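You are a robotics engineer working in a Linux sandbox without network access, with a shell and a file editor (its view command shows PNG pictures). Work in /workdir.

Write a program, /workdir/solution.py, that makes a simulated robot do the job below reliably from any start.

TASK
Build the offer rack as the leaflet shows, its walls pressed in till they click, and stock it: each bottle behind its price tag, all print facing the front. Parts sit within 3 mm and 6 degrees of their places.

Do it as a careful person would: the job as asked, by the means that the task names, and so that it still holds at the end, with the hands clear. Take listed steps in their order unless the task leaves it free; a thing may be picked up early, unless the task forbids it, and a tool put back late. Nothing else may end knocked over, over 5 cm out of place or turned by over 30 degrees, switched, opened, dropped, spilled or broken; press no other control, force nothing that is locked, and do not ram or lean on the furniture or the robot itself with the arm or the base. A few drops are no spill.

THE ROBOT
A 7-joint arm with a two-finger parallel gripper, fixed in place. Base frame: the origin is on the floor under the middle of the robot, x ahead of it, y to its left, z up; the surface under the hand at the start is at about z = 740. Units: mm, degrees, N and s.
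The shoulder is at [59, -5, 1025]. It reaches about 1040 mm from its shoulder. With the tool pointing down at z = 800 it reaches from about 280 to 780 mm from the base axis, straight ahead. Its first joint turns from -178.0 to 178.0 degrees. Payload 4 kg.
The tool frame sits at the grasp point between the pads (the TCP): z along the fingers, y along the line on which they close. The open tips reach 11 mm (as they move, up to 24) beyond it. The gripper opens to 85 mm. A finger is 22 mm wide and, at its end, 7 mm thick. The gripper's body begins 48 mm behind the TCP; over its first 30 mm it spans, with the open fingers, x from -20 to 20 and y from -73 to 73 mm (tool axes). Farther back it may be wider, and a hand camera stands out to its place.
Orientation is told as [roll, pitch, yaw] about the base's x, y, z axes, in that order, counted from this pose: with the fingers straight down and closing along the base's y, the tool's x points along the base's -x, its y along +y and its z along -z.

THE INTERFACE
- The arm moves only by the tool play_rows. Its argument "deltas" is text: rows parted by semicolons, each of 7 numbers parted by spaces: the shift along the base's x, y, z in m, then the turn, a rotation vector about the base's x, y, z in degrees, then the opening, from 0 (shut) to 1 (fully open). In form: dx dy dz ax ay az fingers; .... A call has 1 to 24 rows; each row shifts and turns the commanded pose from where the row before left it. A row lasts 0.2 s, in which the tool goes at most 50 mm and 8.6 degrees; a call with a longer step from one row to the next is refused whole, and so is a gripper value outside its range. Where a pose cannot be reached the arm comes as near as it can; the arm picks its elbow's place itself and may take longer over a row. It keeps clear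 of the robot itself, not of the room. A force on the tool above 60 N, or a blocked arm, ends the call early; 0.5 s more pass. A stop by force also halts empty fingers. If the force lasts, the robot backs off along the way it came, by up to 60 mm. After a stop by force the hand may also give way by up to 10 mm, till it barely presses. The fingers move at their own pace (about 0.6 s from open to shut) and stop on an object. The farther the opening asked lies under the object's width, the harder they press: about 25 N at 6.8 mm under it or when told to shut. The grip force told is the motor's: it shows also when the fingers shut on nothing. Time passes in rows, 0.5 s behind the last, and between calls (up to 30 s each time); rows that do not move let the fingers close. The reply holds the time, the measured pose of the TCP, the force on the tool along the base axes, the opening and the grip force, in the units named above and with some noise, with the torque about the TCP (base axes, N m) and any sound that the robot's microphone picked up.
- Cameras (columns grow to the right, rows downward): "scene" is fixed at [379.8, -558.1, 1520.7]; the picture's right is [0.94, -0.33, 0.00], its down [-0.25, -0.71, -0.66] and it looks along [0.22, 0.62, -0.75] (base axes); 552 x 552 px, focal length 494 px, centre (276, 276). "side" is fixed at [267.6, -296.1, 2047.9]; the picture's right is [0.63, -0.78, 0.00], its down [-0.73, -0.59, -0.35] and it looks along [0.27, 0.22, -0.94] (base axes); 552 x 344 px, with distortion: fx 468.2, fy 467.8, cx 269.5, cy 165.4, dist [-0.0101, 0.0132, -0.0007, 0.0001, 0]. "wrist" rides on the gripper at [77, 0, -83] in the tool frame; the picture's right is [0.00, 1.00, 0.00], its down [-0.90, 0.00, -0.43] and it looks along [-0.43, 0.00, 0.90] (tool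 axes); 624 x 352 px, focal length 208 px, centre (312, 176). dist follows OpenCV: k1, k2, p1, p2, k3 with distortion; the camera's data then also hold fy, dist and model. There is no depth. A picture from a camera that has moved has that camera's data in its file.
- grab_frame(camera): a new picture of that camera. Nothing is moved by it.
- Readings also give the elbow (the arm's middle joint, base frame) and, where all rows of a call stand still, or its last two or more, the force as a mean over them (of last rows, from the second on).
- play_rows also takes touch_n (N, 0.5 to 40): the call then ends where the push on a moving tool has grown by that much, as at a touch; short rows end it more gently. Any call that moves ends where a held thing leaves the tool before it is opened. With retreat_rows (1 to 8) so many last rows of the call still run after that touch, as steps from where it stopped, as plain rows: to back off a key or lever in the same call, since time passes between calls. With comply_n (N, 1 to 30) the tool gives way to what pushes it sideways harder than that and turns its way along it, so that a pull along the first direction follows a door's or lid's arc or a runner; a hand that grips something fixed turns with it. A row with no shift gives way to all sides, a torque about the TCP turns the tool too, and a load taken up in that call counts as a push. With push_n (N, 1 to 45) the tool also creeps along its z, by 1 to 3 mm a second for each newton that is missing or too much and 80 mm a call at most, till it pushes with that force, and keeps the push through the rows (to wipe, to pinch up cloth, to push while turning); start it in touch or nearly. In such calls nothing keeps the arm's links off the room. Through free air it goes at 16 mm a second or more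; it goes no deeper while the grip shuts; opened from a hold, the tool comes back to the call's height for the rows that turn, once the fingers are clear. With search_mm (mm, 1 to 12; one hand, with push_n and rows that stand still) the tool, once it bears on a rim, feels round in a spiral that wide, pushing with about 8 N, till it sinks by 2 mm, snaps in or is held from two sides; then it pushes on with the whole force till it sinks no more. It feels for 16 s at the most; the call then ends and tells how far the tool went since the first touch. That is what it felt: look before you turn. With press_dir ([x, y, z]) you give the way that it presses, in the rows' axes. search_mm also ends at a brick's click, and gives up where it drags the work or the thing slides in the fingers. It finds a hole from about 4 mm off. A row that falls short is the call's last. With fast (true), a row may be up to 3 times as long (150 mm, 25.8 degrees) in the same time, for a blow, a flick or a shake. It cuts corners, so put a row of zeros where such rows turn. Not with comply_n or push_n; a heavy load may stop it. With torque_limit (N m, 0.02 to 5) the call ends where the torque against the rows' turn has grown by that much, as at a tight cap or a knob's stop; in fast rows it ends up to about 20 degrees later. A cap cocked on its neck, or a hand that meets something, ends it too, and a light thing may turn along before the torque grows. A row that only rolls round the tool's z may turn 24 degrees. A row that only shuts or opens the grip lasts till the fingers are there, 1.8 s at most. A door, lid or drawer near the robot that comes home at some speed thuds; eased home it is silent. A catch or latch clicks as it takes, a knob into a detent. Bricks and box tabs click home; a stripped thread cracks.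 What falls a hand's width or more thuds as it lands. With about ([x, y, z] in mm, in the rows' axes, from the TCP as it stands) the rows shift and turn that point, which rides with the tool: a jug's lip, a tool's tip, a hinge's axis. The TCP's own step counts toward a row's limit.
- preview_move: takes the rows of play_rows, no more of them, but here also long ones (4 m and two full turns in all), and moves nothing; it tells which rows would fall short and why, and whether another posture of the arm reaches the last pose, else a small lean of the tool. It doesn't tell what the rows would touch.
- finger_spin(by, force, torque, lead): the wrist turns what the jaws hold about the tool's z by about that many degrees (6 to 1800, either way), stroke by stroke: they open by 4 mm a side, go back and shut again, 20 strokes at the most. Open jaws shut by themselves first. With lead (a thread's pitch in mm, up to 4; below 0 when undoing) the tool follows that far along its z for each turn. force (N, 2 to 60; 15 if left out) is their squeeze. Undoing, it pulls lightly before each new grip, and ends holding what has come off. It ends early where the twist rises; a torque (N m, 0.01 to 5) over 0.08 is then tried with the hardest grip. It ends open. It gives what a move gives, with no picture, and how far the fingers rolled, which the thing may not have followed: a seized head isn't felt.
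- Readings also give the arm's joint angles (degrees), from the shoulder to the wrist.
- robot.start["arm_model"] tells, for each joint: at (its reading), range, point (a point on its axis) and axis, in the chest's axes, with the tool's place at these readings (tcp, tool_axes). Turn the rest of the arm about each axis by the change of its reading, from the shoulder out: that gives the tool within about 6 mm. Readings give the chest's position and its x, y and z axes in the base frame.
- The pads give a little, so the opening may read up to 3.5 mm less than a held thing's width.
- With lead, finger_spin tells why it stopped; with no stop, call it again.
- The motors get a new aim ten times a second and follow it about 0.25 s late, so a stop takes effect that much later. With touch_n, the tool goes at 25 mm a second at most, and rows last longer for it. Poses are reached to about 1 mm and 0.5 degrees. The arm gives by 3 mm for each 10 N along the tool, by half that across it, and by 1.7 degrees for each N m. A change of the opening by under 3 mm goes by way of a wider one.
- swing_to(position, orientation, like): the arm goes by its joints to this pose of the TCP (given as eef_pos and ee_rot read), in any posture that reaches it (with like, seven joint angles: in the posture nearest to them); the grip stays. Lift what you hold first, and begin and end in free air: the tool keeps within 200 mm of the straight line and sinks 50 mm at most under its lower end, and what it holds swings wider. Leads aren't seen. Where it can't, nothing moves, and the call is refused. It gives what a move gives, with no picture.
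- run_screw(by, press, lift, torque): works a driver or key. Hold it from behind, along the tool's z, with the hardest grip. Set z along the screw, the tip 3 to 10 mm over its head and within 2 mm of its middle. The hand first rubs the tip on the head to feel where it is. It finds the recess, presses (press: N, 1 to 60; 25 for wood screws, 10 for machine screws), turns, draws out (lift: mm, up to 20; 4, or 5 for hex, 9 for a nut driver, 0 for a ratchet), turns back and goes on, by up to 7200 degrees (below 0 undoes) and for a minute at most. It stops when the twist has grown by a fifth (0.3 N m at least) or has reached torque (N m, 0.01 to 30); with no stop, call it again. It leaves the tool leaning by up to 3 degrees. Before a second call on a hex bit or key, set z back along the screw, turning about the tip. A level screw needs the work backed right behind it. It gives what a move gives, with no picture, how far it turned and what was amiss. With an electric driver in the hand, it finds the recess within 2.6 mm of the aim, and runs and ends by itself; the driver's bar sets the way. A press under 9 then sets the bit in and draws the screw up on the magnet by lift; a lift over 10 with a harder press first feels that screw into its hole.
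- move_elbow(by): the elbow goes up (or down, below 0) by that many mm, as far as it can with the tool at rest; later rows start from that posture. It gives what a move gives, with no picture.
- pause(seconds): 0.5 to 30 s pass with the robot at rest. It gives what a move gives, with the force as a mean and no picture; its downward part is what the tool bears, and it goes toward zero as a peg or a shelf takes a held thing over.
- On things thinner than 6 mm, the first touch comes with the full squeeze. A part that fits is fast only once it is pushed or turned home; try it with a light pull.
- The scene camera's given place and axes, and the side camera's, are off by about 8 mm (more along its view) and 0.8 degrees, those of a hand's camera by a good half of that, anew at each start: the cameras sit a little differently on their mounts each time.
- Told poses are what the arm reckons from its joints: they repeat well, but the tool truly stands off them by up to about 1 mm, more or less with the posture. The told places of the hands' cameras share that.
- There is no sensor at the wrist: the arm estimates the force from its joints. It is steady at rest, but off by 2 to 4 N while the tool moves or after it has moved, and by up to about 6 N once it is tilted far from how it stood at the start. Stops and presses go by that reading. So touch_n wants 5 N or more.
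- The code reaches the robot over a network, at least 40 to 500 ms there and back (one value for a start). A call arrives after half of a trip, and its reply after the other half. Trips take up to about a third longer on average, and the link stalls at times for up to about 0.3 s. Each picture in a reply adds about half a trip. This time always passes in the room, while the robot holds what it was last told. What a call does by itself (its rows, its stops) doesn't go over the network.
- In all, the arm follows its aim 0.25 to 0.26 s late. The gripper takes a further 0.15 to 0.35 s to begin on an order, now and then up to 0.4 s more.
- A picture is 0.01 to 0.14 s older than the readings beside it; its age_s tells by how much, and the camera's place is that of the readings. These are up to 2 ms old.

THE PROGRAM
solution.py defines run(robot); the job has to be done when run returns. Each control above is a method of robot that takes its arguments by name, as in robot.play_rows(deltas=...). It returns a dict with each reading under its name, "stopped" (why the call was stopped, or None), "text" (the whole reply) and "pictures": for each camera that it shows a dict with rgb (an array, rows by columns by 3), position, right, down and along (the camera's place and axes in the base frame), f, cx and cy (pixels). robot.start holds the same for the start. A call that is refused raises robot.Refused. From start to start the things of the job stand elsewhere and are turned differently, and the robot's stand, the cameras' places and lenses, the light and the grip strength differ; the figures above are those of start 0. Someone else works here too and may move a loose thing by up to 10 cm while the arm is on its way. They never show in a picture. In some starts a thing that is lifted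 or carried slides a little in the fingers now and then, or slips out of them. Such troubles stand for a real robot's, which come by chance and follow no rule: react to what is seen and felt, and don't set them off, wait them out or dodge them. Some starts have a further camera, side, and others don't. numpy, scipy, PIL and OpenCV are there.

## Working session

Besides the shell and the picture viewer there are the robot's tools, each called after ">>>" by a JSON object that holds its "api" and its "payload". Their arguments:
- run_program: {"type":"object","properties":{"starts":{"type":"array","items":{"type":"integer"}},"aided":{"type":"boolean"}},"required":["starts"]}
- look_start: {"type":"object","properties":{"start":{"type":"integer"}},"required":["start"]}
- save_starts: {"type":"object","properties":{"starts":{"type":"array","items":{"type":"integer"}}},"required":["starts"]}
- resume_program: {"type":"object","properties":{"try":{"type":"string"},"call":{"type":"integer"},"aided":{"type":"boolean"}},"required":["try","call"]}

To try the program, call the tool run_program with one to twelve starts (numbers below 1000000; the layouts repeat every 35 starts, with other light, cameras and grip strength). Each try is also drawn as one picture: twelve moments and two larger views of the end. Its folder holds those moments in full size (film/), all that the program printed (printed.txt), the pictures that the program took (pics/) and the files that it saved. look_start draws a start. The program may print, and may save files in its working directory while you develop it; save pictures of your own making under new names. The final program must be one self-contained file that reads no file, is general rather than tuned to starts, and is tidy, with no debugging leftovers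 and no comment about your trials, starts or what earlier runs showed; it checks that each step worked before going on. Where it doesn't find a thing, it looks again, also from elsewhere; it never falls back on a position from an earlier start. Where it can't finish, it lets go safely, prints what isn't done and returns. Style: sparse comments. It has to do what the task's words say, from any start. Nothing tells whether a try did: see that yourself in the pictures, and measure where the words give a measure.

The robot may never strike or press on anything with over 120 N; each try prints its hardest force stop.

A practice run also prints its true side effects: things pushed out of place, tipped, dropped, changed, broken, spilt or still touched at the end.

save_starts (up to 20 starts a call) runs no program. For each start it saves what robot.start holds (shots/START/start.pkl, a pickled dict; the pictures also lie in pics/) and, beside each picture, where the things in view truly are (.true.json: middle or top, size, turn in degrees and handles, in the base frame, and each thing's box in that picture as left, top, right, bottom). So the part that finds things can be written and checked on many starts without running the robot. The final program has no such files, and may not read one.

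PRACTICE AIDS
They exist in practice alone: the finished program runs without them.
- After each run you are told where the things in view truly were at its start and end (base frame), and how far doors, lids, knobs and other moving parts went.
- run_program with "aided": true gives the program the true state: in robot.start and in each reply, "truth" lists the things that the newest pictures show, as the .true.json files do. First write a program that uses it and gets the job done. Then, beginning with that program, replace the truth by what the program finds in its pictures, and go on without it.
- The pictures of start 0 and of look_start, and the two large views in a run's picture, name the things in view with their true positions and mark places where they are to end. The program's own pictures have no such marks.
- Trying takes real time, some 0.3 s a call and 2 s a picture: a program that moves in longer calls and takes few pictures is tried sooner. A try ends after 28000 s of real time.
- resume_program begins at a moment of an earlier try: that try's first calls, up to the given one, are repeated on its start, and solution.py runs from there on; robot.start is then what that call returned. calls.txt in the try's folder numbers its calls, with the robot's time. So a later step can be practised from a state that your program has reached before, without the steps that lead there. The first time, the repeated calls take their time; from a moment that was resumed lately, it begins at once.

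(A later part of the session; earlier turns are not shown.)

```bash
cd /workdir; grep -n -E "^#|snap|insert|press|dab" runs/029_start315/log.txt | grep -v "^[0-9]*:#   " | sed -n '45,200p' | cut -c1-230
```

```text
304:# confirm 4 divider at [679, 200, 745] e[0.2, 0.6, 0.6] yaw -0.1 tilt 95/95
310:# took divider lean 90 cost 0.1 gap 24 foot True tipped False
328:# confirm 2 divider at [733, -121, 853] e[-0.2, 0.9, 0.0] yaw 0.7 tilt 0/0
329:# examined 2 divider at [733, -121, 853] e[-0.2, 0.9, 0.0] yaw 0.7 tilt 0/0
334:# confirm 3 divider at [733, -121, 853] e[-0.2, 0.8, 0.0] yaw 0.5 tilt 0/0
340:# took divider lean 8 cost 0.0 gap 22 foot False tipped False
348:# confirm 1 plinth at [504, 33, 751] e[0.2, 1.0, 0.0] yaw 0.2 tilt 0/0
350:242 t636.7 follow<approach<insert<put {'touch_n': 7} [498.3, 34.6, 842.3] [0.0, -8.1, -9.8] F[1.0, -0.1, -2.0] g3.9/16.8 q[-34, 47, -64, 111, 60, 54, 110]  
351:243 t638.4 follow<approach<insert<put {'touch_n': 7} [498.1, 34.2, 824.6] [0.0, -8.0, -9.8] F[1.3, 0.7, -4.1] g3.9/17.6 q[-33, 48, -62, 112, 63, 52, 108]  
352:244 t639.9 follow<approach<insert<put {'touch_n': 7} [497.3, 35.3, 811.3] [0.0, -8.1, -9.8] F[2.5, 0.7, -3.0] g3.9/17.3 q[-32, 50, -61, 113, 66, 51, 106]  
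353:245 t641.4 follow<approach<insert<put {'touch_n': 7} [497.2, 34.0, 808.6] [-0.1, -8.2, -9.8] F[3.1, -1.3, -1.4] g3.9/17.5 q[-32, 50, -60, 113, 66, 50, 105]  stopped in row 4: touch; the commanded pose now lies on the row's lin
354:246 t658.8 press<insert<put {'push_n': 14, 'search_mm': 4} [493.4, 32.9, 803.1] [0.3, -9.7, -9.8] F[7.8, -0.3, 5.4] g3.9/16.9 q[-32, 48, -58, 116, 69, 46, 103]  
355:247 t660.5 press<insert<put {'push_n': 14} [493.4, 33.0, 803.0] [0.3, -9.5, -9.7] F[5.9, -0.5, 12.7] g3.9/18.0 q[-32, 48, -58, 116, 68, 47, 103]  
356:248 t662.2 press<insert<put {'push_n': 20} [493.4, 33.1, 802.9] [0.3, -9.5, -9.7] F[4.4, -0.9, 19.7] g3.9/17.4 q[-32, 48, -58, 116, 68, 47, 103]  
357:249 t663.9 press<insert<put {'push_n': 26} [493.2, 33.2, 797.3] [0.2, -9.7, -9.6] F[3.4, -1.3, 20.2] g3.9/17.3 q[-31, 49, -57, 116, 70, 46, 102]  
358:250 t665.6 press<insert<put {'push_n': 2} [492.8, 33.1, 797.4] [0.3, -9.1, -9.7] F[7.4, -1.4, 2.2] g3.9/17.0 q[-31, 49, -57, 116, 69, 46, 103]  
359:251 t667.1 follow<resists_pull<insert<put {'touch_n': 8} [492.1, 33.5, 797.7] [0.5, -9.2, -9.7] F[1.8, 0.6, -1.8] g3.9/16.8 q[-31, 49, -57, 116, 69, 46, 103]  stopped in row 4: touch; the commanded pose now lies on the row's l
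369:# confirm 2 divider at [508, 183, 768] e[-0.0, 1.2, -0.0] yaw 0.2 tilt 0/0
370:# examined 2 divider at [508, 183, 768] e[-0.0, 1.2, -0.0] yaw 0.2 tilt 0/0
375:# confirm 3 divider at [508, 183, 768] e[-0.0, 0.8, -0.0] yaw 0.6 tilt 0/0
381:# took divider lean 8 cost 0.0 gap 22 foot False tipped False
385:# DROP divider row 0 of 8 over [1, 2, 3, 4, 5, 6, 7] seated 3
387:# MISHAP in advance the divider slipped out of the fingers
402:# found 6 missing [] 
417:# confirm 2 divider at [601, 366, 768] e[0.2, 1.1, -0.0] yaw -0.0 tilt 0/0
418:# examined 2 divider at [601, 366, 768] e[0.2, 1.1, -0.0] yaw -0.0 tilt 0/0
422:# confirm 3 divider at [601, 366, 768] e[-0.0, 0.8, -0.0] yaw -0.2 tilt 0/0
428:# took divider lean 8 cost 0.0 gap 22 foot False tipped False
434:# confirm 1 plinth at [500, 33, 751] e[0.1, 0.9, 0.0] yaw 0.2 tilt 0/0
436:306 t806.6 follow<approach<insert<put {'touch_n': 7} [504.3, 92.1, 842.7] [-0.1, -7.9, -9.8] F[1.4, 0.0, -2.7] g3.9/16.8 q[13, 30, -1, 110, 7, 33, 150]  
437:307 t808.4 follow<approach<insert<put {'touch_n': 7} [503.9, 92.1, 825.2] [-0.1, -7.9, -9.8] F[0.5, 0.9, -2.4] g3.9/16.9 q[13, 32, -1, 110, 8, 30, 150]  
438:308 t809.9 follow<approach<insert<put {'touch_n': 7} [503.9, 92.2, 812.2] [-0.1, -7.9, -9.8] F[1.0, 2.3, -2.5] g3.9/17.4 q[13, 34, -1, 111, 8, 28, 149]  
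439:309 t811.7 follow<approach<insert<put {'touch_n': 7} [503.2, 91.8, 799.9] [-0.1, -8.0, -9.9] F[-1.3, 0.6, -2.0] g3.9/17.6 q[13, 35, -1, 112, 9, 26, 149] snap stopped in row 5: touch; the commanded pose now lies on the row's li
455:# confirm 3 divider at [520, 153, 745] e[0.8, 1.1, 0.6] yaw -0.0 tilt 95/95
456:# examined 3 divider at [520, 153, 745] e[0.8, 1.1, 0.6] yaw -0.0 tilt 95/95
463:# dragged divider [13.0, 38.0, 0.0] cost 0 lean 0
477:# confirm 3 divider at [534, 189, 745] e[0.5, 0.5, 0.6] yaw 0.1 tilt 95/95
478:# examined 3 divider at [534, 189, 745] e[0.5, 0.5, 0.6] yaw 0.1 tilt 95/95
485:# confirm 2 iron bottle at [732, -122, 782] e[0.3, 1.2, 0.5] yaw -4.7 tilt 0/0
486:# examined 2 iron bottle at [732, -122, 782] e[0.3, 1.2, 0.5] yaw 0.2 tilt 0/0
492:# confirm 4 divider at [535, 188, 745] e[0.5, 0.4, 0.6] yaw 0.0 tilt 95/95
498:# took divider lean 90 cost 0.0 gap 24 foot True tipped False
515:# confirm 2 divider at [626, -189, 853] e[0.6, 0.1, 0.0] yaw 1.2 tilt 0/0
516:# examined 2 divider at [626, -189, 853] e[0.6, 0.1, 0.0] yaw 1.2 tilt 0/0
521:# confirm 3 divider at [626, -189, 853] e[0.5, 0.4, 0.0] yaw 0.4 tilt 0/0
527:# took divider lean 8 cost 0.0 gap 22 foot False tipped False
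535:# confirm 1 plinth at [500, 33, 751] e[0.1, 1.4, 0.0] yaw 0.1 tilt 0/0
537:393 t1031.9 follow<approach<insert<put {'touch_n': 7} [483.6, -24.0, 843.5] [0.1, -7.8, -9.8] F[2.2, 0.1, -2.4] g3.9/16.8 q[-31, 34, -40, 114, 39, 37, 136]  
538:394 t1033.6 follow<approach<insert<put {'touch_n': 7} [484.7, -23.5, 826.5] [0.0, -7.8, -9.8] F[-0.7, 0.8, -1.6] g3.9/17.1 q[-29, 35, -38, 115, 42, 35, 134]  
539:395 t1035.2 follow<approach<insert<put {'touch_n': 7} [483.4, -23.4, 812.9] [0.0, -7.8, -9.7] F[1.0, 1.0, -3.0] g3.9/16.7 q[-28, 36, -36, 116, 44, 32, 132]  
540:396 t1037.0 follow<approach<insert<put {'touch_n': 7} [482.8, -24.5, 800.0] [0.0, -7.9, -9.8] F[-0.2, 0.7, -1.3] g3.9/17.6 q[-26, 38, -34, 117, 46, 30, 130] snap stopped in row 5: touch; the commanded pose now lies on the row'
552:# confirm 2 iron price tag at [476, -294, 758] e[0.5, 0.1, 0.0] yaw -0.1 tilt 0/0
553:# examined 2 iron price tag at [476, -294, 758] e[0.5, 0.1, 0.0] yaw -0.1 tilt 0/0
557:# confirm 3 iron price tag at [475, -294, 758] e[0.5, 0.1, 0.0] yaw 0.3 tilt 0/0
563:# took iron price tag lean 8 cost 0.0 gap 22 foot False tipped False
566:# DROP iron price tag row 2 of 15 over [3, 4, 5, 6, 7, 8, 9, 10, 11, 12, 13, 14] seated 5
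568:# MISHAP in advance the iron price tag slipped out of the fingers
584:# found 6 missing [] 
604:# confirm 3 iron price tag at [532, -88, 744] e[0.5, 0.4, -1.1] yaw -0.2 tilt 100/100
605:# examined 3 iron price tag at [532, -88, 744] e[0.5, 0.4, -1.1] yaw -0.2 tilt 100/100
614:# dragged iron price tag [38.0, -12.0, 0.0] cost 9 lean 22
628:# confirm 3 iron price tag at [533, -88, 745] e[1.2, 0.3, 0.3] yaw -0.1 tilt 101/100 askew
629:# examined 3 iron price tag at [533, -88, 745] e[1.2, 0.3, 0.3] yaw -0.1 tilt 101/100 askew
638:# dragged iron price tag [38.0, -12.0, 0.0] cost 11 lean 22
652:# confirm 3 iron price tag at [533, -88, 744] e[0.1, 0.3, -1.1] yaw -0.6 tilt 100/100
653:# examined 3 iron price tag at [533, -88, 744] e[0.1, 0.3, -1.1] yaw -0.6 tilt 100/100
662:# dragged iron price tag [38.0, -12.0, 0.0] cost 14 lean 22
676:# confirm 3 iron price tag at [534, -88, 745] e[1.2, 1.1, 0.4] yaw 0.8 tilt 101/100 askew
677:# examined 3 iron price tag at [534, -88, 745] e[1.2, 1.1, 0.4] yaw 0.8 tilt 101/100 askew
687:# dragged iron price tag [38.0, -12.0, 0.0] cost 14 lean 42
700:# confirm 3 iron price tag at [536, -88, 746] e[1.1, 0.7, 0.5] yaw 0.8 tilt 101/100 askew
701:# examined 3 iron price tag at [536, -88, 746] e[1.1, 0.7, 0.5] yaw 0.8 tilt 101/100 askew
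710:# dragged iron price tag [38.0, -12.0, 0.0] cost 17 lean 22
723:# confirm 3 iron price tag at [536, -89, 744] e[0.2, 0.3, -1.1] yaw 0.1 tilt 100/100
724:# examined 3 iron price tag at [536, -89, 744] e[0.2, 0.3, -1.1] yaw 0.1 tilt 100/100
733:# dragged iron price tag [38.0, -12.0, 0.0] cost 18 lean 42
747:# confirm 3 iron price tag at [536, -89, 744] e[0.4, 1.0, -1.1] yaw -0.7 tilt 100/100
748:# examined 3 iron price tag at [536, -89, 744] e[0.4, 1.0, -1.1] yaw -0.7 tilt 100/100
758:# dragged iron price tag [38.0, -12.0, 0.0] cost 17 lean 42
772:# confirm 3 iron price tag at [537, -89, 744] e[0.3, 1.0, -1.1] yaw 0.1 tilt 100/100
773:# examined 3 iron price tag at [537, -89, 744] e[0.3, 1.0, -1.1] yaw 0.1 tilt 100/100
782:# dragged iron price tag [38.0, -12.0, 0.0] cost 19 lean 22
796:# confirm 3 iron price tag at [538, -89, 745] e[1.0, 1.0, 0.5] yaw 0.7 tilt 101/100 askew
797:# examined 3 iron price tag at [538, -89, 745] e[1.0, 1.0, 0.5] yaw 0.7 tilt 101/100 askew
806:# dragged iron price tag [38.0, -12.0, 0.0] cost 20 lean 42
821:# confirm 3 iron price tag at [539, -90, 745] e[0.8, 0.3, 0.2] yaw -0.0 tilt 101/100 askew
822:# examined 3 iron price tag at [539, -90, 745] e[0.8, 0.3, 0.2] yaw -0.0 tilt 101/100 askew
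831:# dragged iron price tag [38.0, -12.0, 0.0] cost 21 lean 42
845:# confirm 3 iron price tag at [537, -89, 745] e[0.9, 0.9, 0.3] yaw 0.2 tilt 101/100 askew
846:# examined 3 iron price tag at [537, -89, 745] e[0.9, 0.9, 0.3] yaw 0.2 tilt 101/100 askew
855:# dragged iron price tag [38.0, -12.0, 0.0] cost 22 lean 22
869:# confirm 3 iron price tag at [538, -90, 744] e[0.2, 0.1, -1.1] yaw -0.1 tilt 100/100
870:# examined 3 iron price tag at [538, -90, 744] e[0.2, 0.1, -1.1] yaw -0.1 tilt 100/100
879:# dragged iron price tag [38.0, -12.0, 0.0] cost 23 lean 42
893:# confirm 3 iron price tag at [540, -90, 745] e[0.5, 0.7, 0.3] yaw -0.2 tilt 101/100 askew
894:# examined 3 iron price tag at [540, -90, 745] e[0.5, 0.7, 0.3] yaw -0.2 tilt 101/100 askew
903:# dragged iron price tag [38.0, -13.0, 0.0] cost 23 lean 42
917:# confirm 3 iron price tag at [576, -101, 744] e[0.7, 0.3, -1.1] yaw -0.7 tilt 100/100
918:# examined 3 iron price tag at [576, -101, 744] e[0.7, 0.3, -1.1] yaw -0.7 tilt 100/100
924:# confirm 2 iron bottle at [732, -122, 782] e[0.4, 1.2, 0.5] yaw -4.3 tilt 0/0
925:# examined 2 iron bottle at [732, -122, 782] e[0.4, 1.2, 0.5] yaw -0.3 tilt 0/0
931:# confirm 4 iron price tag at [576, -101, 744] e[0.5, 0.0, -1.1] yaw -0.7 tilt 100/100
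937:# took iron price tag lean 90 cost 6.5 gap 24 foot True tipped False
954:# confirm 2 iron price tag at [744, -116, 843] e[0.3, 1.3, 0.0] yaw 0.4 tilt 0/0
955:# examined 2 iron price tag at [744, -116, 843] e[0.3, 1.3, 0.0] yaw 0.4 tilt 0/0
959:# confirm 3 iron price tag at [744, -116, 843] e[0.2, 1.0, 0.0] yaw -0.1 tilt 0/0
965:# took iron price tag lean 8 cost 0.0 gap 22 foot False tipped False
972:# confirm 1 plinth at [500, 33, 751] e[-0.1, 1.1, 0.0] yaw 0.2 tilt 0/0
974:765 t2046.1 follow<approach<insert<put {'touch_n': 7} [438.5, 82.4, 817.2] [0.1, -7.9, 80.0] F[1.1, 0.6, -1.7] g2.9/16.0 q[-4, 31, -14, 118, -1, 30, -107]  
975:766 t2047.6 follow<approach<insert<put {'touch_n': 7} [438.3, 82.1, 804.5] [0.1, -7.9, 80.0] F[1.8, 0.6, -1.5] g2.9/16.1 q[-4, 32, -14, 119, -1, 27, -107]  
976:767 t2048.8 follow<approach<insert<put {'touch_n': 7} [438.4, 81.1, 803.2] [0.0, -7.9, 80.0] F[1.9, 0.9, -0.5] g2.9/16.4 q[-4, 32, -14, 119, -1, 27, -107]  stopped in row 2: touch; the commanded pose now lies on the row's line
977:768 t2056.6 press<insert<put {'push_n': 9, 'search_mm': 4} [439.0, 81.7, 795.1] [1.3, -5.0, 80.1] F[4.0, 1.3, -2.7] g2.9/16.0 q[1, 34, -10, 117, 1, 29, -109]  stopped in row 5: it sank and bears again, or is held from two side
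985:# confirm 2 iron price tag at [438, 74, 770] e[0.8, 0.8, -0.0] yaw 0.1 tilt 0/0
986:# examined 2 iron price tag at [438, 74, 770] e[0.8, 0.8, -0.0] yaw 0.1 tilt 0/0
987:# ACCEPT 5 1 True off [-0.2, 0.5, 0.0] -0.1 true ([0.1, 0.0, 0.0], 0, 0)
996:# confirm 2 lutein price tag at [446, -138, 758] e[0.9, 1.0, 0.0] yaw 2.4 tilt 0/0
997:# examined 2 lutein price tag at [446, -138, 758] e[0.9, 1.0, 0.0] yaw 2.4 tilt 0/0
1001:# confirm 3 lutein price tag at [446, -138, 758] e[0.9, 0.8, 0.0] yaw 1.5 tilt 0/0
1007:# took lutein price tag lean 8 cost 3.4 gap 22 foot False tipped False
1013:# confirm 1 plinth at [500, 33, 751] e[0.2, 0.8, 0.0] yaw 0.3 tilt 0/0
1015:798 t2113.6 follow<approach<insert<put {'touch_n': 7} [428.4, 22.8, 816.7] [-0.1, 8.1, -99.7] F[2.1, 1.0, -2.2] g2.9/16.1 q[-9, 29, -8, 120, -8, 30, 90]  
1016:799 t2115.2 follow<approach<insert<put {'touch_n': 7} [428.3, 23.9, 804.0] [-0.1, 8.1, -99.8] F[2.3, 0.7, -1.4] g2.9/16.2 q[-9, 31, -8, 121, -8, 28, 90]  
1017:800 t2116.9 follow<approach<insert<put {'touch_n': 7} [428.1, 23.3, 791.3] [-0.1, 8.1, -99.8] F[2.7, 0.6, -0.6] g2.9/16.0 q[-10, 33, -8, 122, -8, 25, 90]  stopped in row 5: touch; the commanded pose now lies on the row's line
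1027:# confirm 2 lutein price tag at [427, 16, 770] e[0.4, 0.5, -0.0] yaw 0.6 tilt 0/0
1028:# examined 2 lutein price tag at [427, 16, 770] e[0.4, 0.5, -0.0] yaw 0.6 tilt 0/0
1029:# ACCEPT 6 1 True off [0.4, 0.2, 0.0] 0.4 true ([-0.1, 0.3, 0.0], 0, 0)
1038:# confirm 2 iron bottle at [732, -122, 782] e[0.4, 1.1, 0.5] yaw -0.3 tilt 0/0
1039:# examined 2 iron bottle at [732, -122, 782] e[0.4, 1.1, 0.5] yaw -1.0 tilt 0/0
1045:# confirm 3 iron bottle at [732, -122, 782] e[0.5, 1.1, 0.5] yaw -1.0 tilt 0/0
1051:# took iron bottle lean 30 cost 0.2 gap 60 foot False tipped False
1053:# MISHAP in advance the iron bottle slipped out of the fingers
1069:# found 6 missing [] 
1081:# confirm 2 iron bottle at [732, -123, 782] e[0.7, 1.2, 0.5] yaw -3.8 tilt 0/0
1082:# examined 2 iron bottle at [732, -123, 782] e[0.7, 1.2, 0.5] yaw -1.3 tilt 0/0
1086:# confirm 3 iron bottle at [732, -123, 782] e[0.7, 1.2, 0.5] yaw -1.3 tilt 0/0
1092:# took iron bottle lean 30 cost 0.1 gap 60 foot False tipped False
1095:# DROP iron bottle row 20 of 26 over [19, 20, 21, 22, 23] seated 7
1097:# MISHAP in advance the iron bottle slipped out of the fingers
1112:# label unread 6
1113:# found 6 missing [] 
1124:# confirm 2 iron bottle at [521, 61, 804] e[0.1, 0.5, -0.5] yaw -35.4 tilt 0/0
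1125:# label unread 2
1128:# confirm 3 iron bottle at [521, 60, 804] e[0.2, 0.4, -0.5] yaw -35.4 tilt 0/0
1129:# label unread 3
1134:# confirm 4 iron bottle at [521, 61, 804] e[0.2, 0.5, -0.5] yaw -35.4 tilt 0/0
1135:# label unread 4
1138:# confirm 5 iron bottle at [521, 61, 804] e[0.2, 0.6, -0.5] yaw -35.4 tilt 0/0
1139:# label unread 5
1140:# examined 5 iron bottle at [521, 61, 804] e[0.2, 0.6, -0.5] yaw -35.4 tilt 0/0
1141:# ACCEPT 7 0 False off [-1.3, -18.5, 0.0] -20.6 true ([-1.7, -18.7, 0.5], 15, 0)
1147:# confirm 6 iron bottle at [521, 61, 804] e[0.1, 0.6, -0.5] yaw -35.4 tilt 0/0
1153:# took iron bottle lean 30 cost 0.2 gap 60 foot False tipped False
1159:# confirm 1 plinth at [500, 33, 751] e[-0.4, 0.9, 0.0] yaw 0.5 tilt 0/0
1172:# confirm 2 iron bottle at [539, 59, 804] e[0.2, 0.6, -0.5] yaw -36.5 tilt 0/0
1173:# examined 2 iron bottle at [539, 59, 804] e[0.2, 0.6, -0.5] yaw -15.5 tilt 0/0
1174:# ACCEPT 7 1 False off [-2.7, -0.3, -0.0] 21.3 true ([-2.9, -0.6, 0.5], 37, 0)
```

```bash
cd /workdir; grep -n -E "^#" runs/029_start336/log.txt | grep -v "^[0-9]*:#   " | tail -70 | cut -c1-200; cat runs/029_start336/printed.txt
```

```text
825:# confirm 3 lutein bottle at [659, 145, 784] e[0.6, 0.3, 1.8] yaw 46.3 tilt 180/180 askew
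826:# examined 3 lutein bottle at [659, 145, 784] e[0.6, 0.3, 1.8] yaw 46.3 tilt 180/180 askew
833:# dragged lutein bottle [-24.0, 32.0, 0.0] cost 40 lean 0
841:# confirm 3 lutein bottle at [636, 175, 784] e[0.0, -0.0, 1.9] yaw 46.3 tilt 180/180 askew
842:# examined 3 lutein bottle at [636, 175, 784] e[0.0, -0.0, 1.9] yaw 46.3 tilt 180/180 askew
848:# dragged lutein bottle [2.0, -40.0, 0.0] cost 40 lean 0
856:# confirm 3 lutein bottle at [639, 138, 784] e[1.1, -0.3, 1.7] yaw 46.3 tilt 180/180 askew
857:# examined 3 lutein bottle at [639, 138, 784] e[1.1, -0.3, 1.7] yaw 46.3 tilt 180/180 askew
864:# dragged lutein bottle [36.0, 17.0, 0.0] cost 40 lean 0
872:# confirm 3 lutein bottle at [674, 154, 784] e[1.0, 0.0, 1.6] yaw 46.3 tilt 180/180 askew
873:# examined 3 lutein bottle at [674, 154, 784] e[1.0, 0.0, 1.6] yaw 46.3 tilt 180/180 askew
880:# dragged lutein bottle [-12.0, -38.0, 0.0] cost 40 lean 0
889:# MISHAP in confirm the lutein bottle is not where it was
890:# MISHAP in examine the lutein bottle is not where it was
891:# MISHAP in advance the lutein bottle is not where it was
905:# found 7 missing [] 
917:# confirm 3 lutein bottle at [612, 108, 784] e[0.8, -0.2, 1.9] yaw 37.6 tilt 180/180 askew
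918:# examined 3 lutein bottle at [612, 108, 784] e[0.8, -0.2, 1.9] yaw 37.6 tilt 180/180 askew
925:# dragged lutein bottle [31.0, -26.0, 0.0] cost 40 lean 0
933:# confirm 3 lutein bottle at [642, 84, 784] e[1.1, -0.3, 1.7] yaw 37.6 tilt 180/180 askew
934:# examined 3 lutein bottle at [642, 84, 784] e[1.1, -0.3, 1.7] yaw 37.6 tilt 180/180 askew
940:# dragged lutein bottle [3.0, -40.0, 0.0] cost 40 lean 0
948:# confirm 3 lutein bottle at [646, 44, 784] e[0.6, 0.3, 1.7] yaw 37.6 tilt 180/180 askew
949:# examined 3 lutein bottle at [646, 44, 784] e[0.6, 0.3, 1.7] yaw 37.6 tilt 180/180 askew
956:# dragged lutein bottle [-72.0, -35.0, 0.0] cost 40 lean 0
965:# confirm 3 lutein bottle at [577, 11, 784] e[0.4, 0.5, 1.7] yaw 37.6 tilt 179/180 askew
966:# examined 3 lutein bottle at [577, 11, 784] e[0.4, 0.5, 1.7] yaw 37.6 tilt 179/180 askew
973:# dragged lutein bottle [-40.0, 4.0, 0.0] cost 40 lean 0
981:# confirm 3 lutein bottle at [541, 14, 784] e[0.8, -0.1, 1.8] yaw 37.6 tilt 180/180 askew
982:# examined 3 lutein bottle at [541, 14, 784] e[0.8, -0.1, 1.8] yaw 37.6 tilt 180/180 askew
989:# dragged lutein bottle [18.0, 36.0, 0.0] cost 40 lean 0
997:# confirm 3 lutein bottle at [560, 50, 784] e[1.1, 0.7, 1.6] yaw 37.6 tilt 180/180 askew
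998:# examined 3 lutein bottle at [560, 50, 784] e[1.1, 0.7, 1.6] yaw 37.6 tilt 180/180 askew
1004:# dragged lutein bottle [-37.0, -16.0, 0.0] cost 40 lean 0
1012:# confirm 3 lutein bottle at [526, 35, 784] e[0.5, 0.3, 1.7] yaw 37.6 tilt 180/180 askew
1013:# examined 3 lutein bottle at [526, 35, 784] e[0.5, 0.3, 1.7] yaw 37.6 tilt 180/180 askew
1019:# dragged lutein bottle [12.0, -38.0, 0.0] cost 40 lean 0
1027:# confirm 3 lutein bottle at [537, -1, 784] e[0.8, -0.3, 1.8] yaw 37.6 tilt 180/180 askew
1028:# examined 3 lutein bottle at [537, -1, 784] e[0.8, -0.3, 1.8] yaw 37.6 tilt 180/180 askew
1035:# dragged lutein bottle [39.0, 6.0, 0.0] cost 40 lean 0
1045:# confirm 3 lutein bottle at [575, 5, 784] e[0.3, -0.3, 1.6] yaw 37.6 tilt 180/180 askew
1046:# examined 3 lutein bottle at [575, 5, 784] e[0.3, -0.3, 1.6] yaw 37.6 tilt 180/180 askew
1053:# dragged lutein bottle [-31.0, -25.0, 0.0] cost 40 lean 0
1061:# confirm 3 lutein bottle at [546, -19, 784] e[1.1, -0.0, 1.7] yaw 37.6 tilt 180/180 askew
1062:# examined 3 lutein bottle at [546, -19, 784] e[1.1, -0.0, 1.7] yaw 37.6 tilt 180/180 askew
1069:# dragged lutein bottle [39.0, -7.0, 0.0] cost 40 lean 0
1077:# confirm 3 lutein bottle at [585, -26, 784] e[1.0, -0.3, 1.8] yaw 37.6 tilt 180/180 askew
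1078:# examined 3 lutein bottle at [585, -26, 784] e[1.0, -0.3, 1.8] yaw 37.6 tilt 180/180 askew
1085:# dragged lutein bottle [-27.0, 30.0, 0.0] cost 40 lean 0
1093:# confirm 3 lutein bottle at [561, 3, 784] e[0.8, -0.1, 1.8] yaw 37.6 tilt 180/180 askew
1094:# examined 3 lutein bottle at [561, 3, 784] e[0.8, -0.1, 1.8] yaw 37.6 tilt 180/180 askew
1100:# dragged lutein bottle [-12.0, -38.0, 0.0] cost 40 lean 0
1108:# confirm 3 lutein bottle at [550, -34, 784] e[0.9, -0.3, 1.7] yaw 36.6 tilt 180/180 askew
1109:# examined 3 lutein bottle at [550, -34, 784] e[0.9, -0.3, 1.7] yaw 36.6 tilt 180/180 askew
1116:# dragged lutein bottle [0.0, -40.0, 0.0] cost 40 lean 0
1124:# confirm 3 lutein bottle at [551, -73, 784] e[0.3, 0.5, 1.7] yaw 36.6 tilt 180/180 askew
1125:# examined 3 lutein bottle at [551, -73, 784] e[0.3, 0.5, 1.7] yaw 36.6 tilt 180/180 askew
1131:# dragged lutein bottle [21.0, -34.0, 0.0] cost 40 lean 0
1139:# confirm 3 lutein bottle at [572, -105, 784] e[0.3, 0.3, 1.8] yaw 36.6 tilt 179/180 askew
1140:# examined 3 lutein bottle at [572, -105, 784] e[0.3, 0.3, 1.8] yaw 36.6 tilt 179/180 askew
1147:# dragged lutein bottle [-38.0, 12.0, 0.0] cost 40 lean 0
1155:# confirm 3 lutein bottle at [535, -94, 784] e[0.8, 0.0, 1.7] yaw 36.6 tilt 179/180 askew
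1156:# examined 3 lutein bottle at [535, -94, 784] e[0.8, 0.0, 1.7] yaw 36.6 tilt 179/180 askew
1162:# dragged lutein bottle [15.0, 37.0, 0.0] cost 40 lean 0
1170:# confirm 3 lutein bottle at [551, -60, 784] e[0.6, 0.3, 1.7] yaw 37.6 tilt 180/180 askew
1171:# examined 3 lutein bottle at [551, -60, 784] e[0.6, 0.3, 1.7] yaw 37.6 tilt 180/180 askew
1177:# dragged lutein bottle [25.0, -31.0, 0.0] cost 40 lean 0
1185:# confirm 3 lutein bottle at [576, -89, 784] e[0.8, 1.0, 2.0] yaw 37.6 tilt 179/180 askew
1186:# examined 3 lutein bottle at [576, -89, 784] e[0.8, 1.0, 2.0] yaw 37.6 tilt 179/180 askew
1193:# dragged lutein bottle [-39.0, 7.0, 0.0] cost 40 lean 0
the front fence slipped out of the fingers
the divider slipped out of the fingers
the divider slipped out of the fingers
the divider slipped out of the fingers
the lutein bottle slipped out of the fingers
the lutein bottle is not where it was
Not in place: lutein bottle
offs 0.4/0 0.8/0 0.9/1 1.3/1 0.7/1 54.1/1 walls 0.9 real 2538 cpu 281 pics 199
```

```bash
cd /workdir; cat src/b_shapes.py
```

```text
# ---------------------------------------------------------------- the parts
# A part's frame stands under its middle, with x along its length and the print facing -y.

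WOOD, FLOOR, WHITE, RED, BLUE, DARK, PURPLE, YELLOW, OTHER = range(9)
FOOT = 10.0
PLINTH_TOP = 22.0
BESIDE_CAP = 36.0
LEAST_BITE = 12.0


class Shape:
    period, edge_step, creases_show, clicks = 360, 4.0, False, False

    def paint(self, points):
        return np.full(len(points), self.colour)

    def rests(self):
        """The ways in which it can stand or lie on a level surface."""
        return HERE,

    def lines(self):
        for solid in self.solids:
            yield from solid.creases()

    def distance(self, points):
        return np.min([solid.distance(points) for solid in self.solids], 0)

    def gap(self, skin):
        """The room between the shape and another thing's skin; below 0 by as much as they reach into each other."""
        return self.distance(skin).min()

    @cached_property
    def corners(self):
        return np.vstack([solid.corners for solid in self.solids])

    @cached_property
    def patches(self):
        """Points spread over the surface, in no order, with their outward areas and their paint."""
        facets = np.vstack([solid.corners[solid.hull.simplices] for solid in self.solids])
        normals = np.vstack([solid.hull.equations[:, :3] for solid in self.solids])
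        areas = np.linalg.norm(np.cross(facets[:, 1] - facets[:, 0], facets[:, 2] - facets[:, 0]), axis=1) / 2
        k = np.arange(1, 521)
        facet = np.searchsorted(np.cumsum(areas), k * 0.819173 % 1 * areas.sum())
        a, b = np.sqrt(k * 0.671044 % 1), k * 0.549700 % 1
        points = np.einsum("ij,jik->jk", np.array([1 - a, a * b, a * (1 - b)]), facets[facet])
        plain = (self.distance(points + 0.3 * normals[facet]) > 0) & (self.paint(points) != OTHER)
        return points[plain], normals[facet[plain]] * areas.sum() / len(k), self.paint(points[plain])

    @cached_property
    def area(self):
        return np.linalg.norm(self.patches[1], axis=1).sum()

    @cached_property
    def edges(self):
        """Points along the edges, each with the edge's direction and the normals on its two sides."""
        found = []
        for start, end, a, b in self.lines():
            steps = max(1, round(np.linalg.norm(end - start) / self.edge_step))
            found += [(start + (k + 0.5) / steps * (end - start), unit(end - start), a, b) for k in range(steps)]
        return np.array(found).transpose(1, 0, 2)


class Plate(Shape):
    """A wall or a price tag: a thin plate on a wider foot."""

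    def __init__(self, name, colour, length, height, thick, foot, bite, chamfer=0, panel=None):
        self.name, self.colour, self.panel = name, colour, panel
        self.length, self.height, self.thick, self.foot, self.bite = length, height, thick, foot, bite
        self.period = 360 if panel else 180
        self.clicks = length > 100
        self.radius = length / 2
        self.edge_step = min(length / 20, 4.0)
        self.width = thick
        self.open_gap, self.lift = 22, 62 if chamfer else 42
        self.release_gap = 14 if self.clicks else 8
        outline = (self.radius, FOOT), (self.radius, height - chamfer), (self.radius - chamfer, height)
        self.solids = (Solid((sx * x, sy * thick / 2, z) for (x, z), sx, sy in product(outline, (-1, 1), (-1, 1))),
                       box((-foot[0] / 2, -foot[1] / 2, 0), (foot[0] / 2, foot[1] / 2, FOOT + 0.2)))
        face = sheet((-length / 2, 0, FOOT), (length, 0, 0), (0, 0, height - FOOT), 6)
        face = face[length / 2 - abs(face[:, 0]) + height - face[:, 2] >= chamfer - 1]
        top = sheet((-foot[0] / 2, -foot[1] / 2, FOOT), (foot[0], 0, 0), (0, foot[1], 0), 8)
        side = np.array([0, thick / 2, 0])
        self.skin = np.vstack([face + side, face - side, top, top * (1, 1, 0)])

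    def paint(self, points):
        colour, top = self.panel or (self.colour, 0)
        x, y, z = points.T
        printed = (y < 0.1 - self.thick / 2) & (z > FOOT + 1) & (abs(x) < self.radius - 1)
        title = printed & (abs(x) < 0.65 * self.radius) & (z < self.height - 1) & bool(self.panel)
        return np.where(printed & (z < top), colour, np.where(title, OTHER, self.colour))

    def gap(self, skin):
        x, y, z = skin.T
        close = y[(abs(x) < self.radius - 10) & (z > FOOT) & (z < self.height - 8) & (abs(y) < 12)]
        through = min(close.max(initial=0), -close.min(initial=0))
        return -through if through else super().gap(skin)

    def rests(self):
        tilt = 90 + np.degrees(np.arctan2((self.foot[1] - self.thick) / 2, self.height - FOOT))
        lying = Pose(np.array([0, self.height / 2, self.foot[1] / 2 + 1]), rot(0, tilt))
        return (HERE, lying, lying @ HALF_TURN)[:3 if self.panel else 2]

    def holds(self):
        """Tool poses in the part's frame, each with a measure of how poor a hold it is."""
        offsets = (0, -12, 12, -25, 25, -38, 38) if self.clicks else (0, -10, 10)
        for flip, tilt, x, shallow in product((0, 180), range(-64, 65, 8), offsets, (False, True)):
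            if abs(x) > self.foot[0] / 2 - 9 or shallow and tilt not in (0, -16, 16, -32, 32):
                continue
            R = rot(1, tilt) @ rot(2, flip) @ TOOL_DOWN
            tip = np.array([x + 9 * R[0, 2], 0, self.height - (LEAST_BITE if shallow else self.bite) + 11 * abs(R[2, 0])])
            tool = Pose(tip - tip_reach(self.thick) * R[:, 2], R)
            if hand_clearance(tool, self.open_gap, self.skin, first=4) > 6:
                yield tool, (tilt / 26) ** 2 + (x / 22) ** 2 + 25 * shallow

    def foot_holds(self):
        """Holds across the height of the foot for a plate that lies, each with a measure of how poor it is."""
        end = min(self.foot[0] / 2 + 2, BESIDE_CAP)
        for side, x, flip, skew in product((1, -1), (end, -end), (0, 180), (0, 20, -20) if self.length > 120 else (0,)):
            R = rot(2, skew) @ rot(0, -90 * side) @ rot(2, flip) @ TOOL_DOWN
            tip = np.array([x, side * (self.thick / 2 + 11 * abs(R[0, 2])), FOOT / 2])
            yield Pose(tip - tip_reach(FOOT) * R[:, 2], R), abs(skew) / 8


class Bottle(Shape):
    height, radius = 85.0, 24.5
    width, open_gap, release_gap, lift, bite = 40, 60, 47, 94, 18
    body = (23.5, 0), (24.5, 3), (24.5, 62), (23, 65), (19, 67)
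    cap = (19.2, 67), (19.2, 85)
    solids = tuple(Solid(np.vstack([ring(r, z) for r, z in profile])) for profile in (body, cap))
    skin = np.vstack([ring(24.5, z, 24) for z in range(0, 61, 10)] + [ring(r, z, 24) for r, z in (*cap, (20, 76), (10, 85))])

    def __init__(self, name, colour, title):
        self.name, self.colour = name, colour
        # The label's light print: from and to which angle and height, and how light.
        self.blocks = ((-title, title, 40, 52, 0.9), (-46, 46, 28, 36, 0.6), (-32, 32, 19, 24, 0.5),
                       (-160, -75, 19, 51, 0.2), (71, 119, 19, 51, 0.2), (129, 176, 17, 41, 1.0))

    def rests(self):
        lying = Pose(np.array([0, self.height / 2, self.radius]), rot(0, 90))
        return HERE, lying

    def paint(self, points):
        bands = np.array([WHITE, YELLOW, self.colour, WHITE, YELLOW, self.colour])
        return bands[np.searchsorted((5, 15, 55, 67.5, 74), points[:, 2])]

    def holds(self):
        """The hand always leans: square to the bottle, it may drag that aside as it opens."""
        for turn, tilt in product(range(0, 360, 15), filter(None, range(-50, 91, 10))):
            R = rot(2, turn) @ rot(1, tilt) @ TOOL_DOWN
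            higher = 2 * abs(R[2, 0])
            tool = Pose((78 + higher) * UP - (tip_reach(self.width) - 11 + higher) * R[:, 2], R)
            yield tool, min((tilt / 20) ** 2, abs(tilt) / 14)


class Plinth(Shape):
    name, colour, edge_step, creases_show = "plinth", WHITE, 7.0, True
    size, height, radius = (152.0, 172.0), PLINTH_TOP, 115.0
    pockets = ((0, 63.5, 111.2, 23.2), (0, -48, 111.2, 13.2),
               (-59, 7.5, 13.2, 77.4), (0, 7.5, 13.2, 77.4), (59, 7.5, 13.2, 77.4),
               (-29.5, -69.2, 41.2, 13.2), (29.5, -69.2, 41.2, 13.2))
    solids = box((-76, -86, 0), (76, 86, PLINTH_TOP)),
    skin = sheet((-76, -86, PLINTH_TOP), (152, 0, 0), (0, 172, 0), 8)

    def over_pocket(self, points, margin=0):
        return np.any([(abs(points[:, :2] - (x, y)) < np.divide(size, 2) + margin).all(1) for x, y, *size in self.pockets], 0)

    def gap(self, skin):
        gaps = self.distance(skin)
        return np.minimum(gaps + FOOT * self.over_pocket(skin, 4), np.maximum(gaps, 0)).min()

    def lines(self):
        yield from super().lines()
        for x, y, width, depth in self.pockets:
            corners = (-1, -1), (1, -1), (1, 1), (-1, 1)
            rim = np.array([(x + a * width / 2, y + b * depth / 2, PLINTH_TOP) for a, b in corners])
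            for start, end in zip(rim, np.roll(rim, 1, 0)):
                yield start, end, UP, UP


class Rack(Shape):
    """The plinth together with what has been put on it."""
    name, colour, edge_step = "rack", WHITE, 7.0
    height, radius, skin = Plinth.height, Plinth.radius, Plinth.skin

    def __init__(self, parts):
        parts = Thing(PLINTH, HERE, HERE), *parts
        self.pieces = [(part.shape, part.place, solid) for part in parts for solid in part.shape.solids]
        self.solids = [Solid(place.apply(solid.corners)) for _, place, solid in self.pieces]

    def paint(self, points):
        """White counts on the plinth alone: in shade, the header's panel looks like wood."""
        nearest = np.argmin([solid.distance(points) for solid in self.solids], 0)
        paint = np.choose(nearest, [shape.paint(place.local(points)) for shape, place, _ in self.pieces])
        return np.where((paint == WHITE) & (nearest > 0), OTHER, paint)


class Leaflet(Shape):
    """The leaning board on its base sheet; its frame stands under the middle of its lower edge."""
    name, colour, edge_step = "leaflet", WHITE, 10.0
    height, radius = 265.0, 250.0
    solids = (Solid((x, y, z) for x in (-210, 210) for y, z in ((0, 2), (4, 0), (152, 265), (156, 263))),
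              box((-210, 2, 0), (210, 190, 3)))
    skin = np.vstack([sheet((-210, 0, 0), (420, 0, 0), (0, 152, 265), 10),
                      sheet((-210, 190, 0), (420, 0, 0), (0, -38, 265), 20)])


class Table(Shape):
    name, colour = "table", WOOD

    def __init__(self, outline):
        self.solids = Solid(np.vstack([outline - 0.5 * UP, outline - 20 * UP])),
        self.outline = cv2.convexHull(outline[:, :2].astype(np.float32))[:, 0]

    def inland(self, point):
        """How far the point lies within the edge."""
        return cv2.pointPolygonTest(self.outline, point[:2].tolist(), True)


PLINTH, LEAFLET = Plinth(), Leaflet()
HEADER = Plate("header board", RED, 128, 188, 3, (110, 22), bite=42, panel=(WHITE, 132))
FENCE = Plate("front fence", BLUE, 128, 44, 4, (110, 12), bite=28)
DIVIDER = Plate("divider", DARK, 105, 56, 4, (76.4, 12), bite=33, chamfer=16)
IRON_TAG = Plate("iron price tag", RED, 54, 36, 3, (40, 12), bite=21, panel=(YELLOW, 26.5))
LUTEIN_TAG = Plate("lutein price tag", PURPLE, 54, 36, 3, (40, 12), bite=21, panel=(YELLOW, 26.5))
IRON, LUTEIN = Bottle("iron bottle", RED, 26), Bottle("lutein bottle", PURPLE, 38)

# The leaflet's steps, each with its place in the plinth's frame.
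SEAT = PLINTH_TOP - FOOT
STEPS = (
    (HEADER, flat(0, 63.5, 0, SEAT)),
    (FENCE, flat(0, -48, 0, SEAT)),
    (DIVIDER, flat(0, 7.5, 90, SEAT)),
    (DIVIDER, flat(-59, 7.5, 90, SEAT)),
    (DIVIDER, flat(59, 7.5, 90, SEAT)),
    (IRON_TAG, flat(-29.5, -69.2, 0, SEAT)),
    (LUTEIN_TAG, flat(29.5, -69.2, 0, SEAT)),
    (IRON, flat(-29.5, 34.5, 0, PLINTH_TOP)),
    (IRON, flat(-29.5, -19.5, 0, PLINTH_TOP)),
    (LUTEIN, flat(29.5, 34.5, 0, PLINTH_TOP)),
    (LUTEIN, flat(29.5, -19.5, 0, PLINTH_TOP)),
)
HALF_TURN = flat(0, 0, 180, 0)

# The shifts and turns, along the base's axes, in which a pose may be unknown.
LEVEL, FREE = np.array([1, 1, 0, 0, 0, 1.0]), np.ones(6)


@dataclass(eq=False)
class Thing:
    shape: Shape
    pose: Pose
    place: Pose = None
    askew: bool = False

    @property
    def skin(self):
        return self.pose.apply(self.shape.skin)

    @property
    def upright(self):
        return not self.askew and bool(self.pose.R[2, 2] > 0.99)

    @property
    def freedom(self):
        round_about = isinstance(self.shape, Bottle) and self.upright
        return FREE if self.askew else LEVEL * (1, 1, 1, 1, 1, not round_about)

    @property
    def middle(self):
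        return self.pose.apply(self.shape.height / 2 * UP)

    def tumbled(self, R):
        """The thing turned about its middle, in its own axes."""
        middle = self.shape.height / 2 * UP
        return Thing(self.shape, self.pose @ Pose(middle - R @ middle, R), askew=True)

    def levelled(self):
        """The thing as it would be if it had sunk into each of its rests on the table."""
        for rest in self.shape.rests():
            axis = 0 if rest is HERE else 2
            level = Thing(self.shape, flat(0, 0, bearing(self.pose.R[:, axis]) - bearing(rest.R[:, axis])) @ rest)
            yield replace(level, pose=level.pose.shifted((self.middle - level.middle) * (1, 1, 0)))


def ways(shape, pose):
    """The poses that look the same as this one."""
    return [pose, pose @ HALF_TURN] if shape.period == 180 else [pose]


@lru_cache(maxsize=None)
def holds(shape):
    return sorted(shape.holds(), key=lambda hold: hold[1])
```

```bash
cd /workdir; sed -n '341,362p;605,615p;629,639p;894,904p' runs/029_start315/log.txt | cut -c1-260; grep -c snap runs/0*/log.txt | head -0; echo; grep -h "resists_pull<insert" runs/*/log.txt | wc -l;  grep -l "resists_pull<insert" runs/*/log.txt; grep -h " snap " runs/*/log.txt | wc -l
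```

```text
234 t611.8 follow<withdraw<perform<advance  [719.3, -124.1, 914.9] [-0.2, -7.9, 10.6] F[1.0, 0.9, -3.1] g3.9/17.3 q[-11, 50, 3, 53, -6, 70, -155]  
235 t619.5 follow<travel<travel<carry_to  [733.1, -7.8, 839.3] [-2.4, 5.8, 163.7] F[1.6, -0.5, -1.9] g3.9/17.1 q[-11, 58, -26, 55, 23, 64, -27]  
236 t625.1 follow<travel<travel<carry_to  [640.8, -35.4, 893.7] [3.3, -4.8, -40.0] F[0.5, -0.4, -1.5] g3.9/17.2 q[-31, 54, -59, 76, 49, 70, 111]  
237 t630.6 follow<travel<travel<carry_to  [455.6, -67.6, 860.8] [0.9, -7.3, -17.6] F[1.2, -0.1, -2.6] g3.9/17.4 q[-54, 43, -68, 117, 57, 52, 118]  
238 t632.7 follow<travel<travel<carry_to  [475.6, 38.6, 860.1] [0.0, -8.1, -9.8] F[2.3, -0.1, -0.2] g3.9/17.4 q[-36, 44, -67, 114, 58, 54, 110]  
239 t633.6 follow<go<travel<travel  [475.7, 38.1, 860.4] [0.0, -8.1, -9.8] F[2.3, 0.2, -0.6] g3.9/18.0 q[-36, 44, -67, 114, 58, 54, 110]  
240 PIC
# confirm 1 plinth at [504, 33, 751] e[0.2, 1.0, 0.0] yaw 0.2 tilt 0/0
241 t635.0 follow<go<carry_to  [497.1, 35.0, 860.6] [0.0, -8.0, -9.8] F[0.4, 0.5, -2.0] g3.9/16.8 q[-35, 45, -66, 110, 58, 56, 112]  
242 t636.7 follow<approach<insert<put {'touch_n': 7} [498.3, 34.6, 842.3] [0.0, -8.1, -9.8] F[1.0, -0.1, -2.0] g3.9/16.8 q[-34, 47, -64, 111, 60, 54, 110]  
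243 t638.4 follow<approach<insert<put {'touch_n': 7} [498.1, 34.2, 824.6] [0.0, -8.0, -9.8] F[1.3, 0.7, -4.1] g3.9/17.6 q[-33, 48, -62, 112, 63, 52, 108]  
244 t639.9 follow<approach<insert<put {'touch_n': 7} [497.3, 35.3, 811.3] [0.0, -8.1, -9.8] F[2.5, 0.7, -3.0] g3.9/17.3 q[-32, 50, -61, 113, 66, 51, 106]  
245 t641.4 follow<approach<insert<put {'touch_n': 7} [497.2, 34.0, 808.6] [-0.1, -8.2, -9.8] F[3.1, -1.3, -1.4] g3.9/17.5 q[-32, 50, -60, 113, 66, 50, 105]  stopped in row 4: touch; the commanded pose now lies on the row's line, as far along as the tool got
246 t658.8 press<insert<put {'push_n': 14, 'search_mm': 4} [493.4, 32.9, 803.1] [0.3, -9.7, -9.8] F[7.8, -0.3, 5.4] g3.9/16.9 q[-32, 48, -58, 116, 69, 46, 103]  
247 t660.5 press<insert<put {'push_n': 14} [493.4, 33.0, 803.0] [0.3, -9.5, -9.7] F[5.9, -0.5, 12.7] g3.9/18.0 q[-32, 48, -58, 116, 68, 47, 103]  
248 t662.2 press<insert<put {'push_n': 20} [493.4, 33.1, 802.9] [0.3, -9.5, -9.7] F[4.4, -0.9, 19.7] g3.9/17.4 q[-32, 48, -58, 116, 68, 47, 103]  
249 t663.9 press<insert<put {'push_n': 26} [493.2, 33.2, 797.3] [0.2, -9.7, -9.6] F[3.4, -1.3, 20.2] g3.9/17.3 q[-31, 49, -57, 116, 70, 46, 102]  
250 t665.6 press<insert<put {'push_n': 2} [492.8, 33.1, 797.4] [0.3, -9.1, -9.7] F[7.4, -1.4, 2.2] g3.9/17.0 q[-31, 49, -57, 116, 69, 46, 103]  
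251 t667.1 follow<resists_pull<insert<put {'touch_n': 8} [492.1, 33.5, 797.7] [0.5, -9.2, -9.7] F[1.8, 0.6, -1.8] g3.9/16.8 q[-31, 49, -57, 116, 69, 46, 103]  stopped in row 4: touch; the commanded pose now lies on the row's line, as far along as the tool got
252 t668.7 grip<let_go<put  [492.1, 33.5, 797.7] [0.5, -9.2, -9.7] F[3.0, 0.5, -2.0] g14.0/0.1 q[-31, 49, -57, 116, 69, 46, 103]  
253 t670.2 follow<withdraw<let_go<put  [491.6, 33.4, 839.9] [0.6, -9.2, -9.8] F[1.0, 2.0, -2.3] g14.0/0.0 q[-35, 45, -62, 114, 61, 50, 109]  
254 t674.3 follow<go<rise<travel  [491.8, 33.1, 915.6] [0.6, -9.2, -9.7] F[2.7, 0.6, -1.4] g14.0/0.1 q[-40, 39, -71, 108, 50, 59, 119]  
# examined 3 iron price tag at [532, -88, 744] e[0.5, 0.4, -1.1] yaw -0.2 tilt 100/100
445 t1150.5 grip<drag<perform  [514.3, -154.9, 862.7] [2.4, -17.9, 162.8] F[3.6, 0.6, -0.7] g0.0/17.4 q[-17, 46, 1, 74, 2, 78, 0]  
446 t1151.7 follow<go<rise<travel  [514.2, -154.8, 901.0] [2.3, -17.8, 162.8] F[2.0, 0.7, -1.4] g0.0/16.7 q[-17, 44, 1, 72, 2, 82, 0]  
447 t1156.9 swing<travel<travel<drag  [548.0, -92.3, 897.5] [-21.9, -0.2, -107.2] F[2.6, 1.5, -0.3] g0.0/17.5 q[-13, 49, -1, 62, -1, 90, 84]  
448 t1158.2 follow<go<travel<travel  [548.1, -92.1, 821.0] [-22.0, -0.2, -107.2] F[2.0, 0.4, -1.7] g0.0/16.4 q[-12, 54, 0, 66, -2, 81, 85]  
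449 t1160.6 follow<approach<drag {'touch_n': 5} [547.5, -92.2, 788.7] [-22.0, -0.2, -107.2] F[2.0, -0.6, -0.4] g0.0/16.8 q[-12, 57, 0, 68, -1, 77, 85]  
450 t1163.0 follow<approach<drag {'touch_n': 5} [547.6, -92.5, 767.6] [-22.0, -0.2, -107.2] F[0.1, -0.1, 1.4] g0.0/17.8 q[-12, 59, -1, 68, -1, 75, 85]  stopped in row 8: touch; the commanded pose now lies on the row's line, as far along as the tool got
451 t1164.9 follow<drag<perform {'push_n': 8} [584.7, -103.5, 763.7] [-22.4, -0.1, -107.2] F[-3.5, 1.7, 8.8] g0.0/16.6 q[-13, 65, -1, 55, -1, 82, 85]  
452 t1166.4 follow<withdraw<drag  [586.4, -104.5, 803.1] [-21.8, -0.1, -107.2] F[3.4, 0.9, 0.2] g0.0/17.1 q[-13, 61, -1, 55, -1, 86, 85]  
# dragged iron price tag [38.0, -12.0, 0.0] cost 9 lean 22
453 t1168.8 follow<go<rise<travel  [586.5, -104.3, 917.2] [-21.8, -0.1, -107.2] F[3.9, 0.2, -2.3] g0.0/17.3 q[-13, 55, -2, 47, -1, 100, 85]  
# examined 3 iron price tag at [533, -88, 745] e[1.2, 0.3, 0.3] yaw -0.1 tilt 101/100 askew
466 t1211.8 grip<drag<perform  [448.7, -88.1, 833.9] [0.0, 0.1, -106.9] F[-0.3, 0.4, -1.4] g0.0/16.6 q[-14, 29, -1, 113, 0, 38, 86]  
467 t1213.2 follow<go<rise<travel  [448.5, -88.0, 910.4] [0.1, 0.1, -106.9] F[1.8, 0.1, -1.3] g0.0/16.7 q[-14, 21, -1, 107, 0, 51, 86]  
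468 t1216.4 swing<travel<travel<drag  [549.0, -92.1, 936.4] [-22.0, -0.1, -107.4] F[2.2, 0.1, 0.3] g0.0/16.9 q[-12, 48, -1, 58, -1, 96, 84]  
469 t1217.9 follow<go<travel<travel  [548.7, -92.7, 822.6] [-22.1, -0.1, -107.4] F[0.9, 0.8, -1.6] g0.0/16.7 q[-13, 55, -2, 66, -1, 82, 84]  
470 t1220.4 follow<approach<drag {'touch_n': 5} [548.7, -92.0, 789.6] [-22.1, -0.1, -107.4] F[1.7, 1.4, -1.4] g0.0/17.2 q[-13, 57, -2, 67, 0, 78, 84]  
471 t1222.8 follow<approach<drag {'touch_n': 5} [548.2, -92.5, 767.4] [-22.1, -0.1, -107.4] F[0.7, 0.3, 0.1] g0.0/17.9 q[-13, 59, -2, 68, 0, 75, 84]  stopped in row 8: touch; the commanded pose now lies on the row's line, as far along as the tool got
472 t1224.8 follow<drag<perform {'push_n': 8} [585.8, -103.7, 763.3] [-22.5, 0.0, -107.3] F[-4.8, 3.0, 9.6] g0.0/16.6 q[-13, 65, -2, 55, 0, 83, 85]  
473 t1226.3 follow<withdraw<drag  [587.2, -103.6, 801.5] [-21.8, 0.1, -107.3] F[1.4, 2.0, -1.7] g0.0/17.5 q[-13, 61, -2, 55, 0, 86, 85]  
# dragged iron price tag [38.0, -12.0, 0.0] cost 11 lean 22
474 t1229.0 follow<go<rise<travel  [586.8, -104.3, 915.6] [-21.7, 0.1, -107.3] F[1.7, 2.3, -1.5] g0.0/16.9 q[-13, 55, -3, 47, 0, 100, 84]  
# examined 3 iron price tag at [540, -90, 745] e[0.5, 0.7, 0.3] yaw -0.2 tilt 101/100 askew
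698 t1865.8 grip<drag<perform  [556.5, -169.4, 862.6] [2.3, -17.8, 162.7] F[2.5, 1.3, -1.8] g0.0/17.2 q[-17, 52, 2, 62, 1, 84, 1]  
699 t1867.5 follow<go<rise<travel  [557.0, -169.3, 976.1] [2.3, -17.7, 162.7] F[2.1, 2.0, 1.5] g0.0/16.8 q[-17, 47, 2, 51, 1, 100, 1]  
700 t1873.9 swing<travel<travel<drag  [518.5, -83.2, 975.7] [-41.8, 0.0, 71.6] F[0.2, 0.7, -2.9] g0.0/16.7 q[-2, 8, 2, 131, -93, -9, -8]  
701 t1876.4 follow<go<travel<travel  [518.6, -82.5, 823.3] [-41.8, 0.0, 71.7] F[1.0, 0.8, -4.2] g0.0/17.4 q[-24, 39, -26, 140, -33, -45, -66]  
702 t1878.9 follow<approach<drag {'touch_n': 5} [518.9, -82.9, 791.1] [-41.8, 0.0, 71.6] F[-0.2, -0.3, -4.3] g0.0/17.4 q[-23, 46, -26, 141, -29, -52, -69]  
703 t1881.1 follow<approach<drag {'touch_n': 5} [519.3, -82.8, 773.1] [-42.1, 0.0, 71.6] F[-0.8, 0.7, -2.1] g0.0/16.9 q[-22, 50, -25, 141, -27, -56, -70]  stopped in row 7: touch; the commanded pose now lies on the row's line, as far along as the tool got
704 t1883.0 follow<drag<perform {'push_n': 8} [555.1, -94.5, 772.8] [-42.3, 0.0, 71.7] F[-5.8, 2.9, 8.4] g0.0/17.5 q[-23, 50, -24, 134, -27, -49, -67]  
705 t1884.5 follow<withdraw<drag  [556.0, -95.4, 808.5] [-42.1, 0.0, 71.6] F[-0.8, 2.0, -3.9] g0.0/17.0 q[-23, 42, -24, 134, -31, -42, -65]  
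# dragged iron price tag [38.0, -13.0, 0.0] cost 23 lean 42
706 t1889.2 follow<go<rise<travel  [556.5, -96.4, 998.9] [-42.3, -0.2, 71.7] F[-1.3, 2.0, -3.3] g0.0/16.7 q[-12, 10, -6, 123, -122, -11, 24]  

24
runs/013_start103/log.txt
runs/015_start107/log.txt
runs/015_start109/log.txt
runs/016_start120/log.txt
runs/016_start125/log.txt
runs/016_start133/log.txt
runs/017_start129/log.txt
runs/018_start140/log.txt
runs/019_start148/log.txt
runs/020_start204/log.txt
runs/021_start185/log.txt
runs/021_start196/log.txt
runs/021_start204/log.txt
runs/022_start218/log.txt
runs/022_start226/log.txt
runs/022_start239/log.txt
runs/024_start307/log.txt
runs/029_start315/log.txt
543
```

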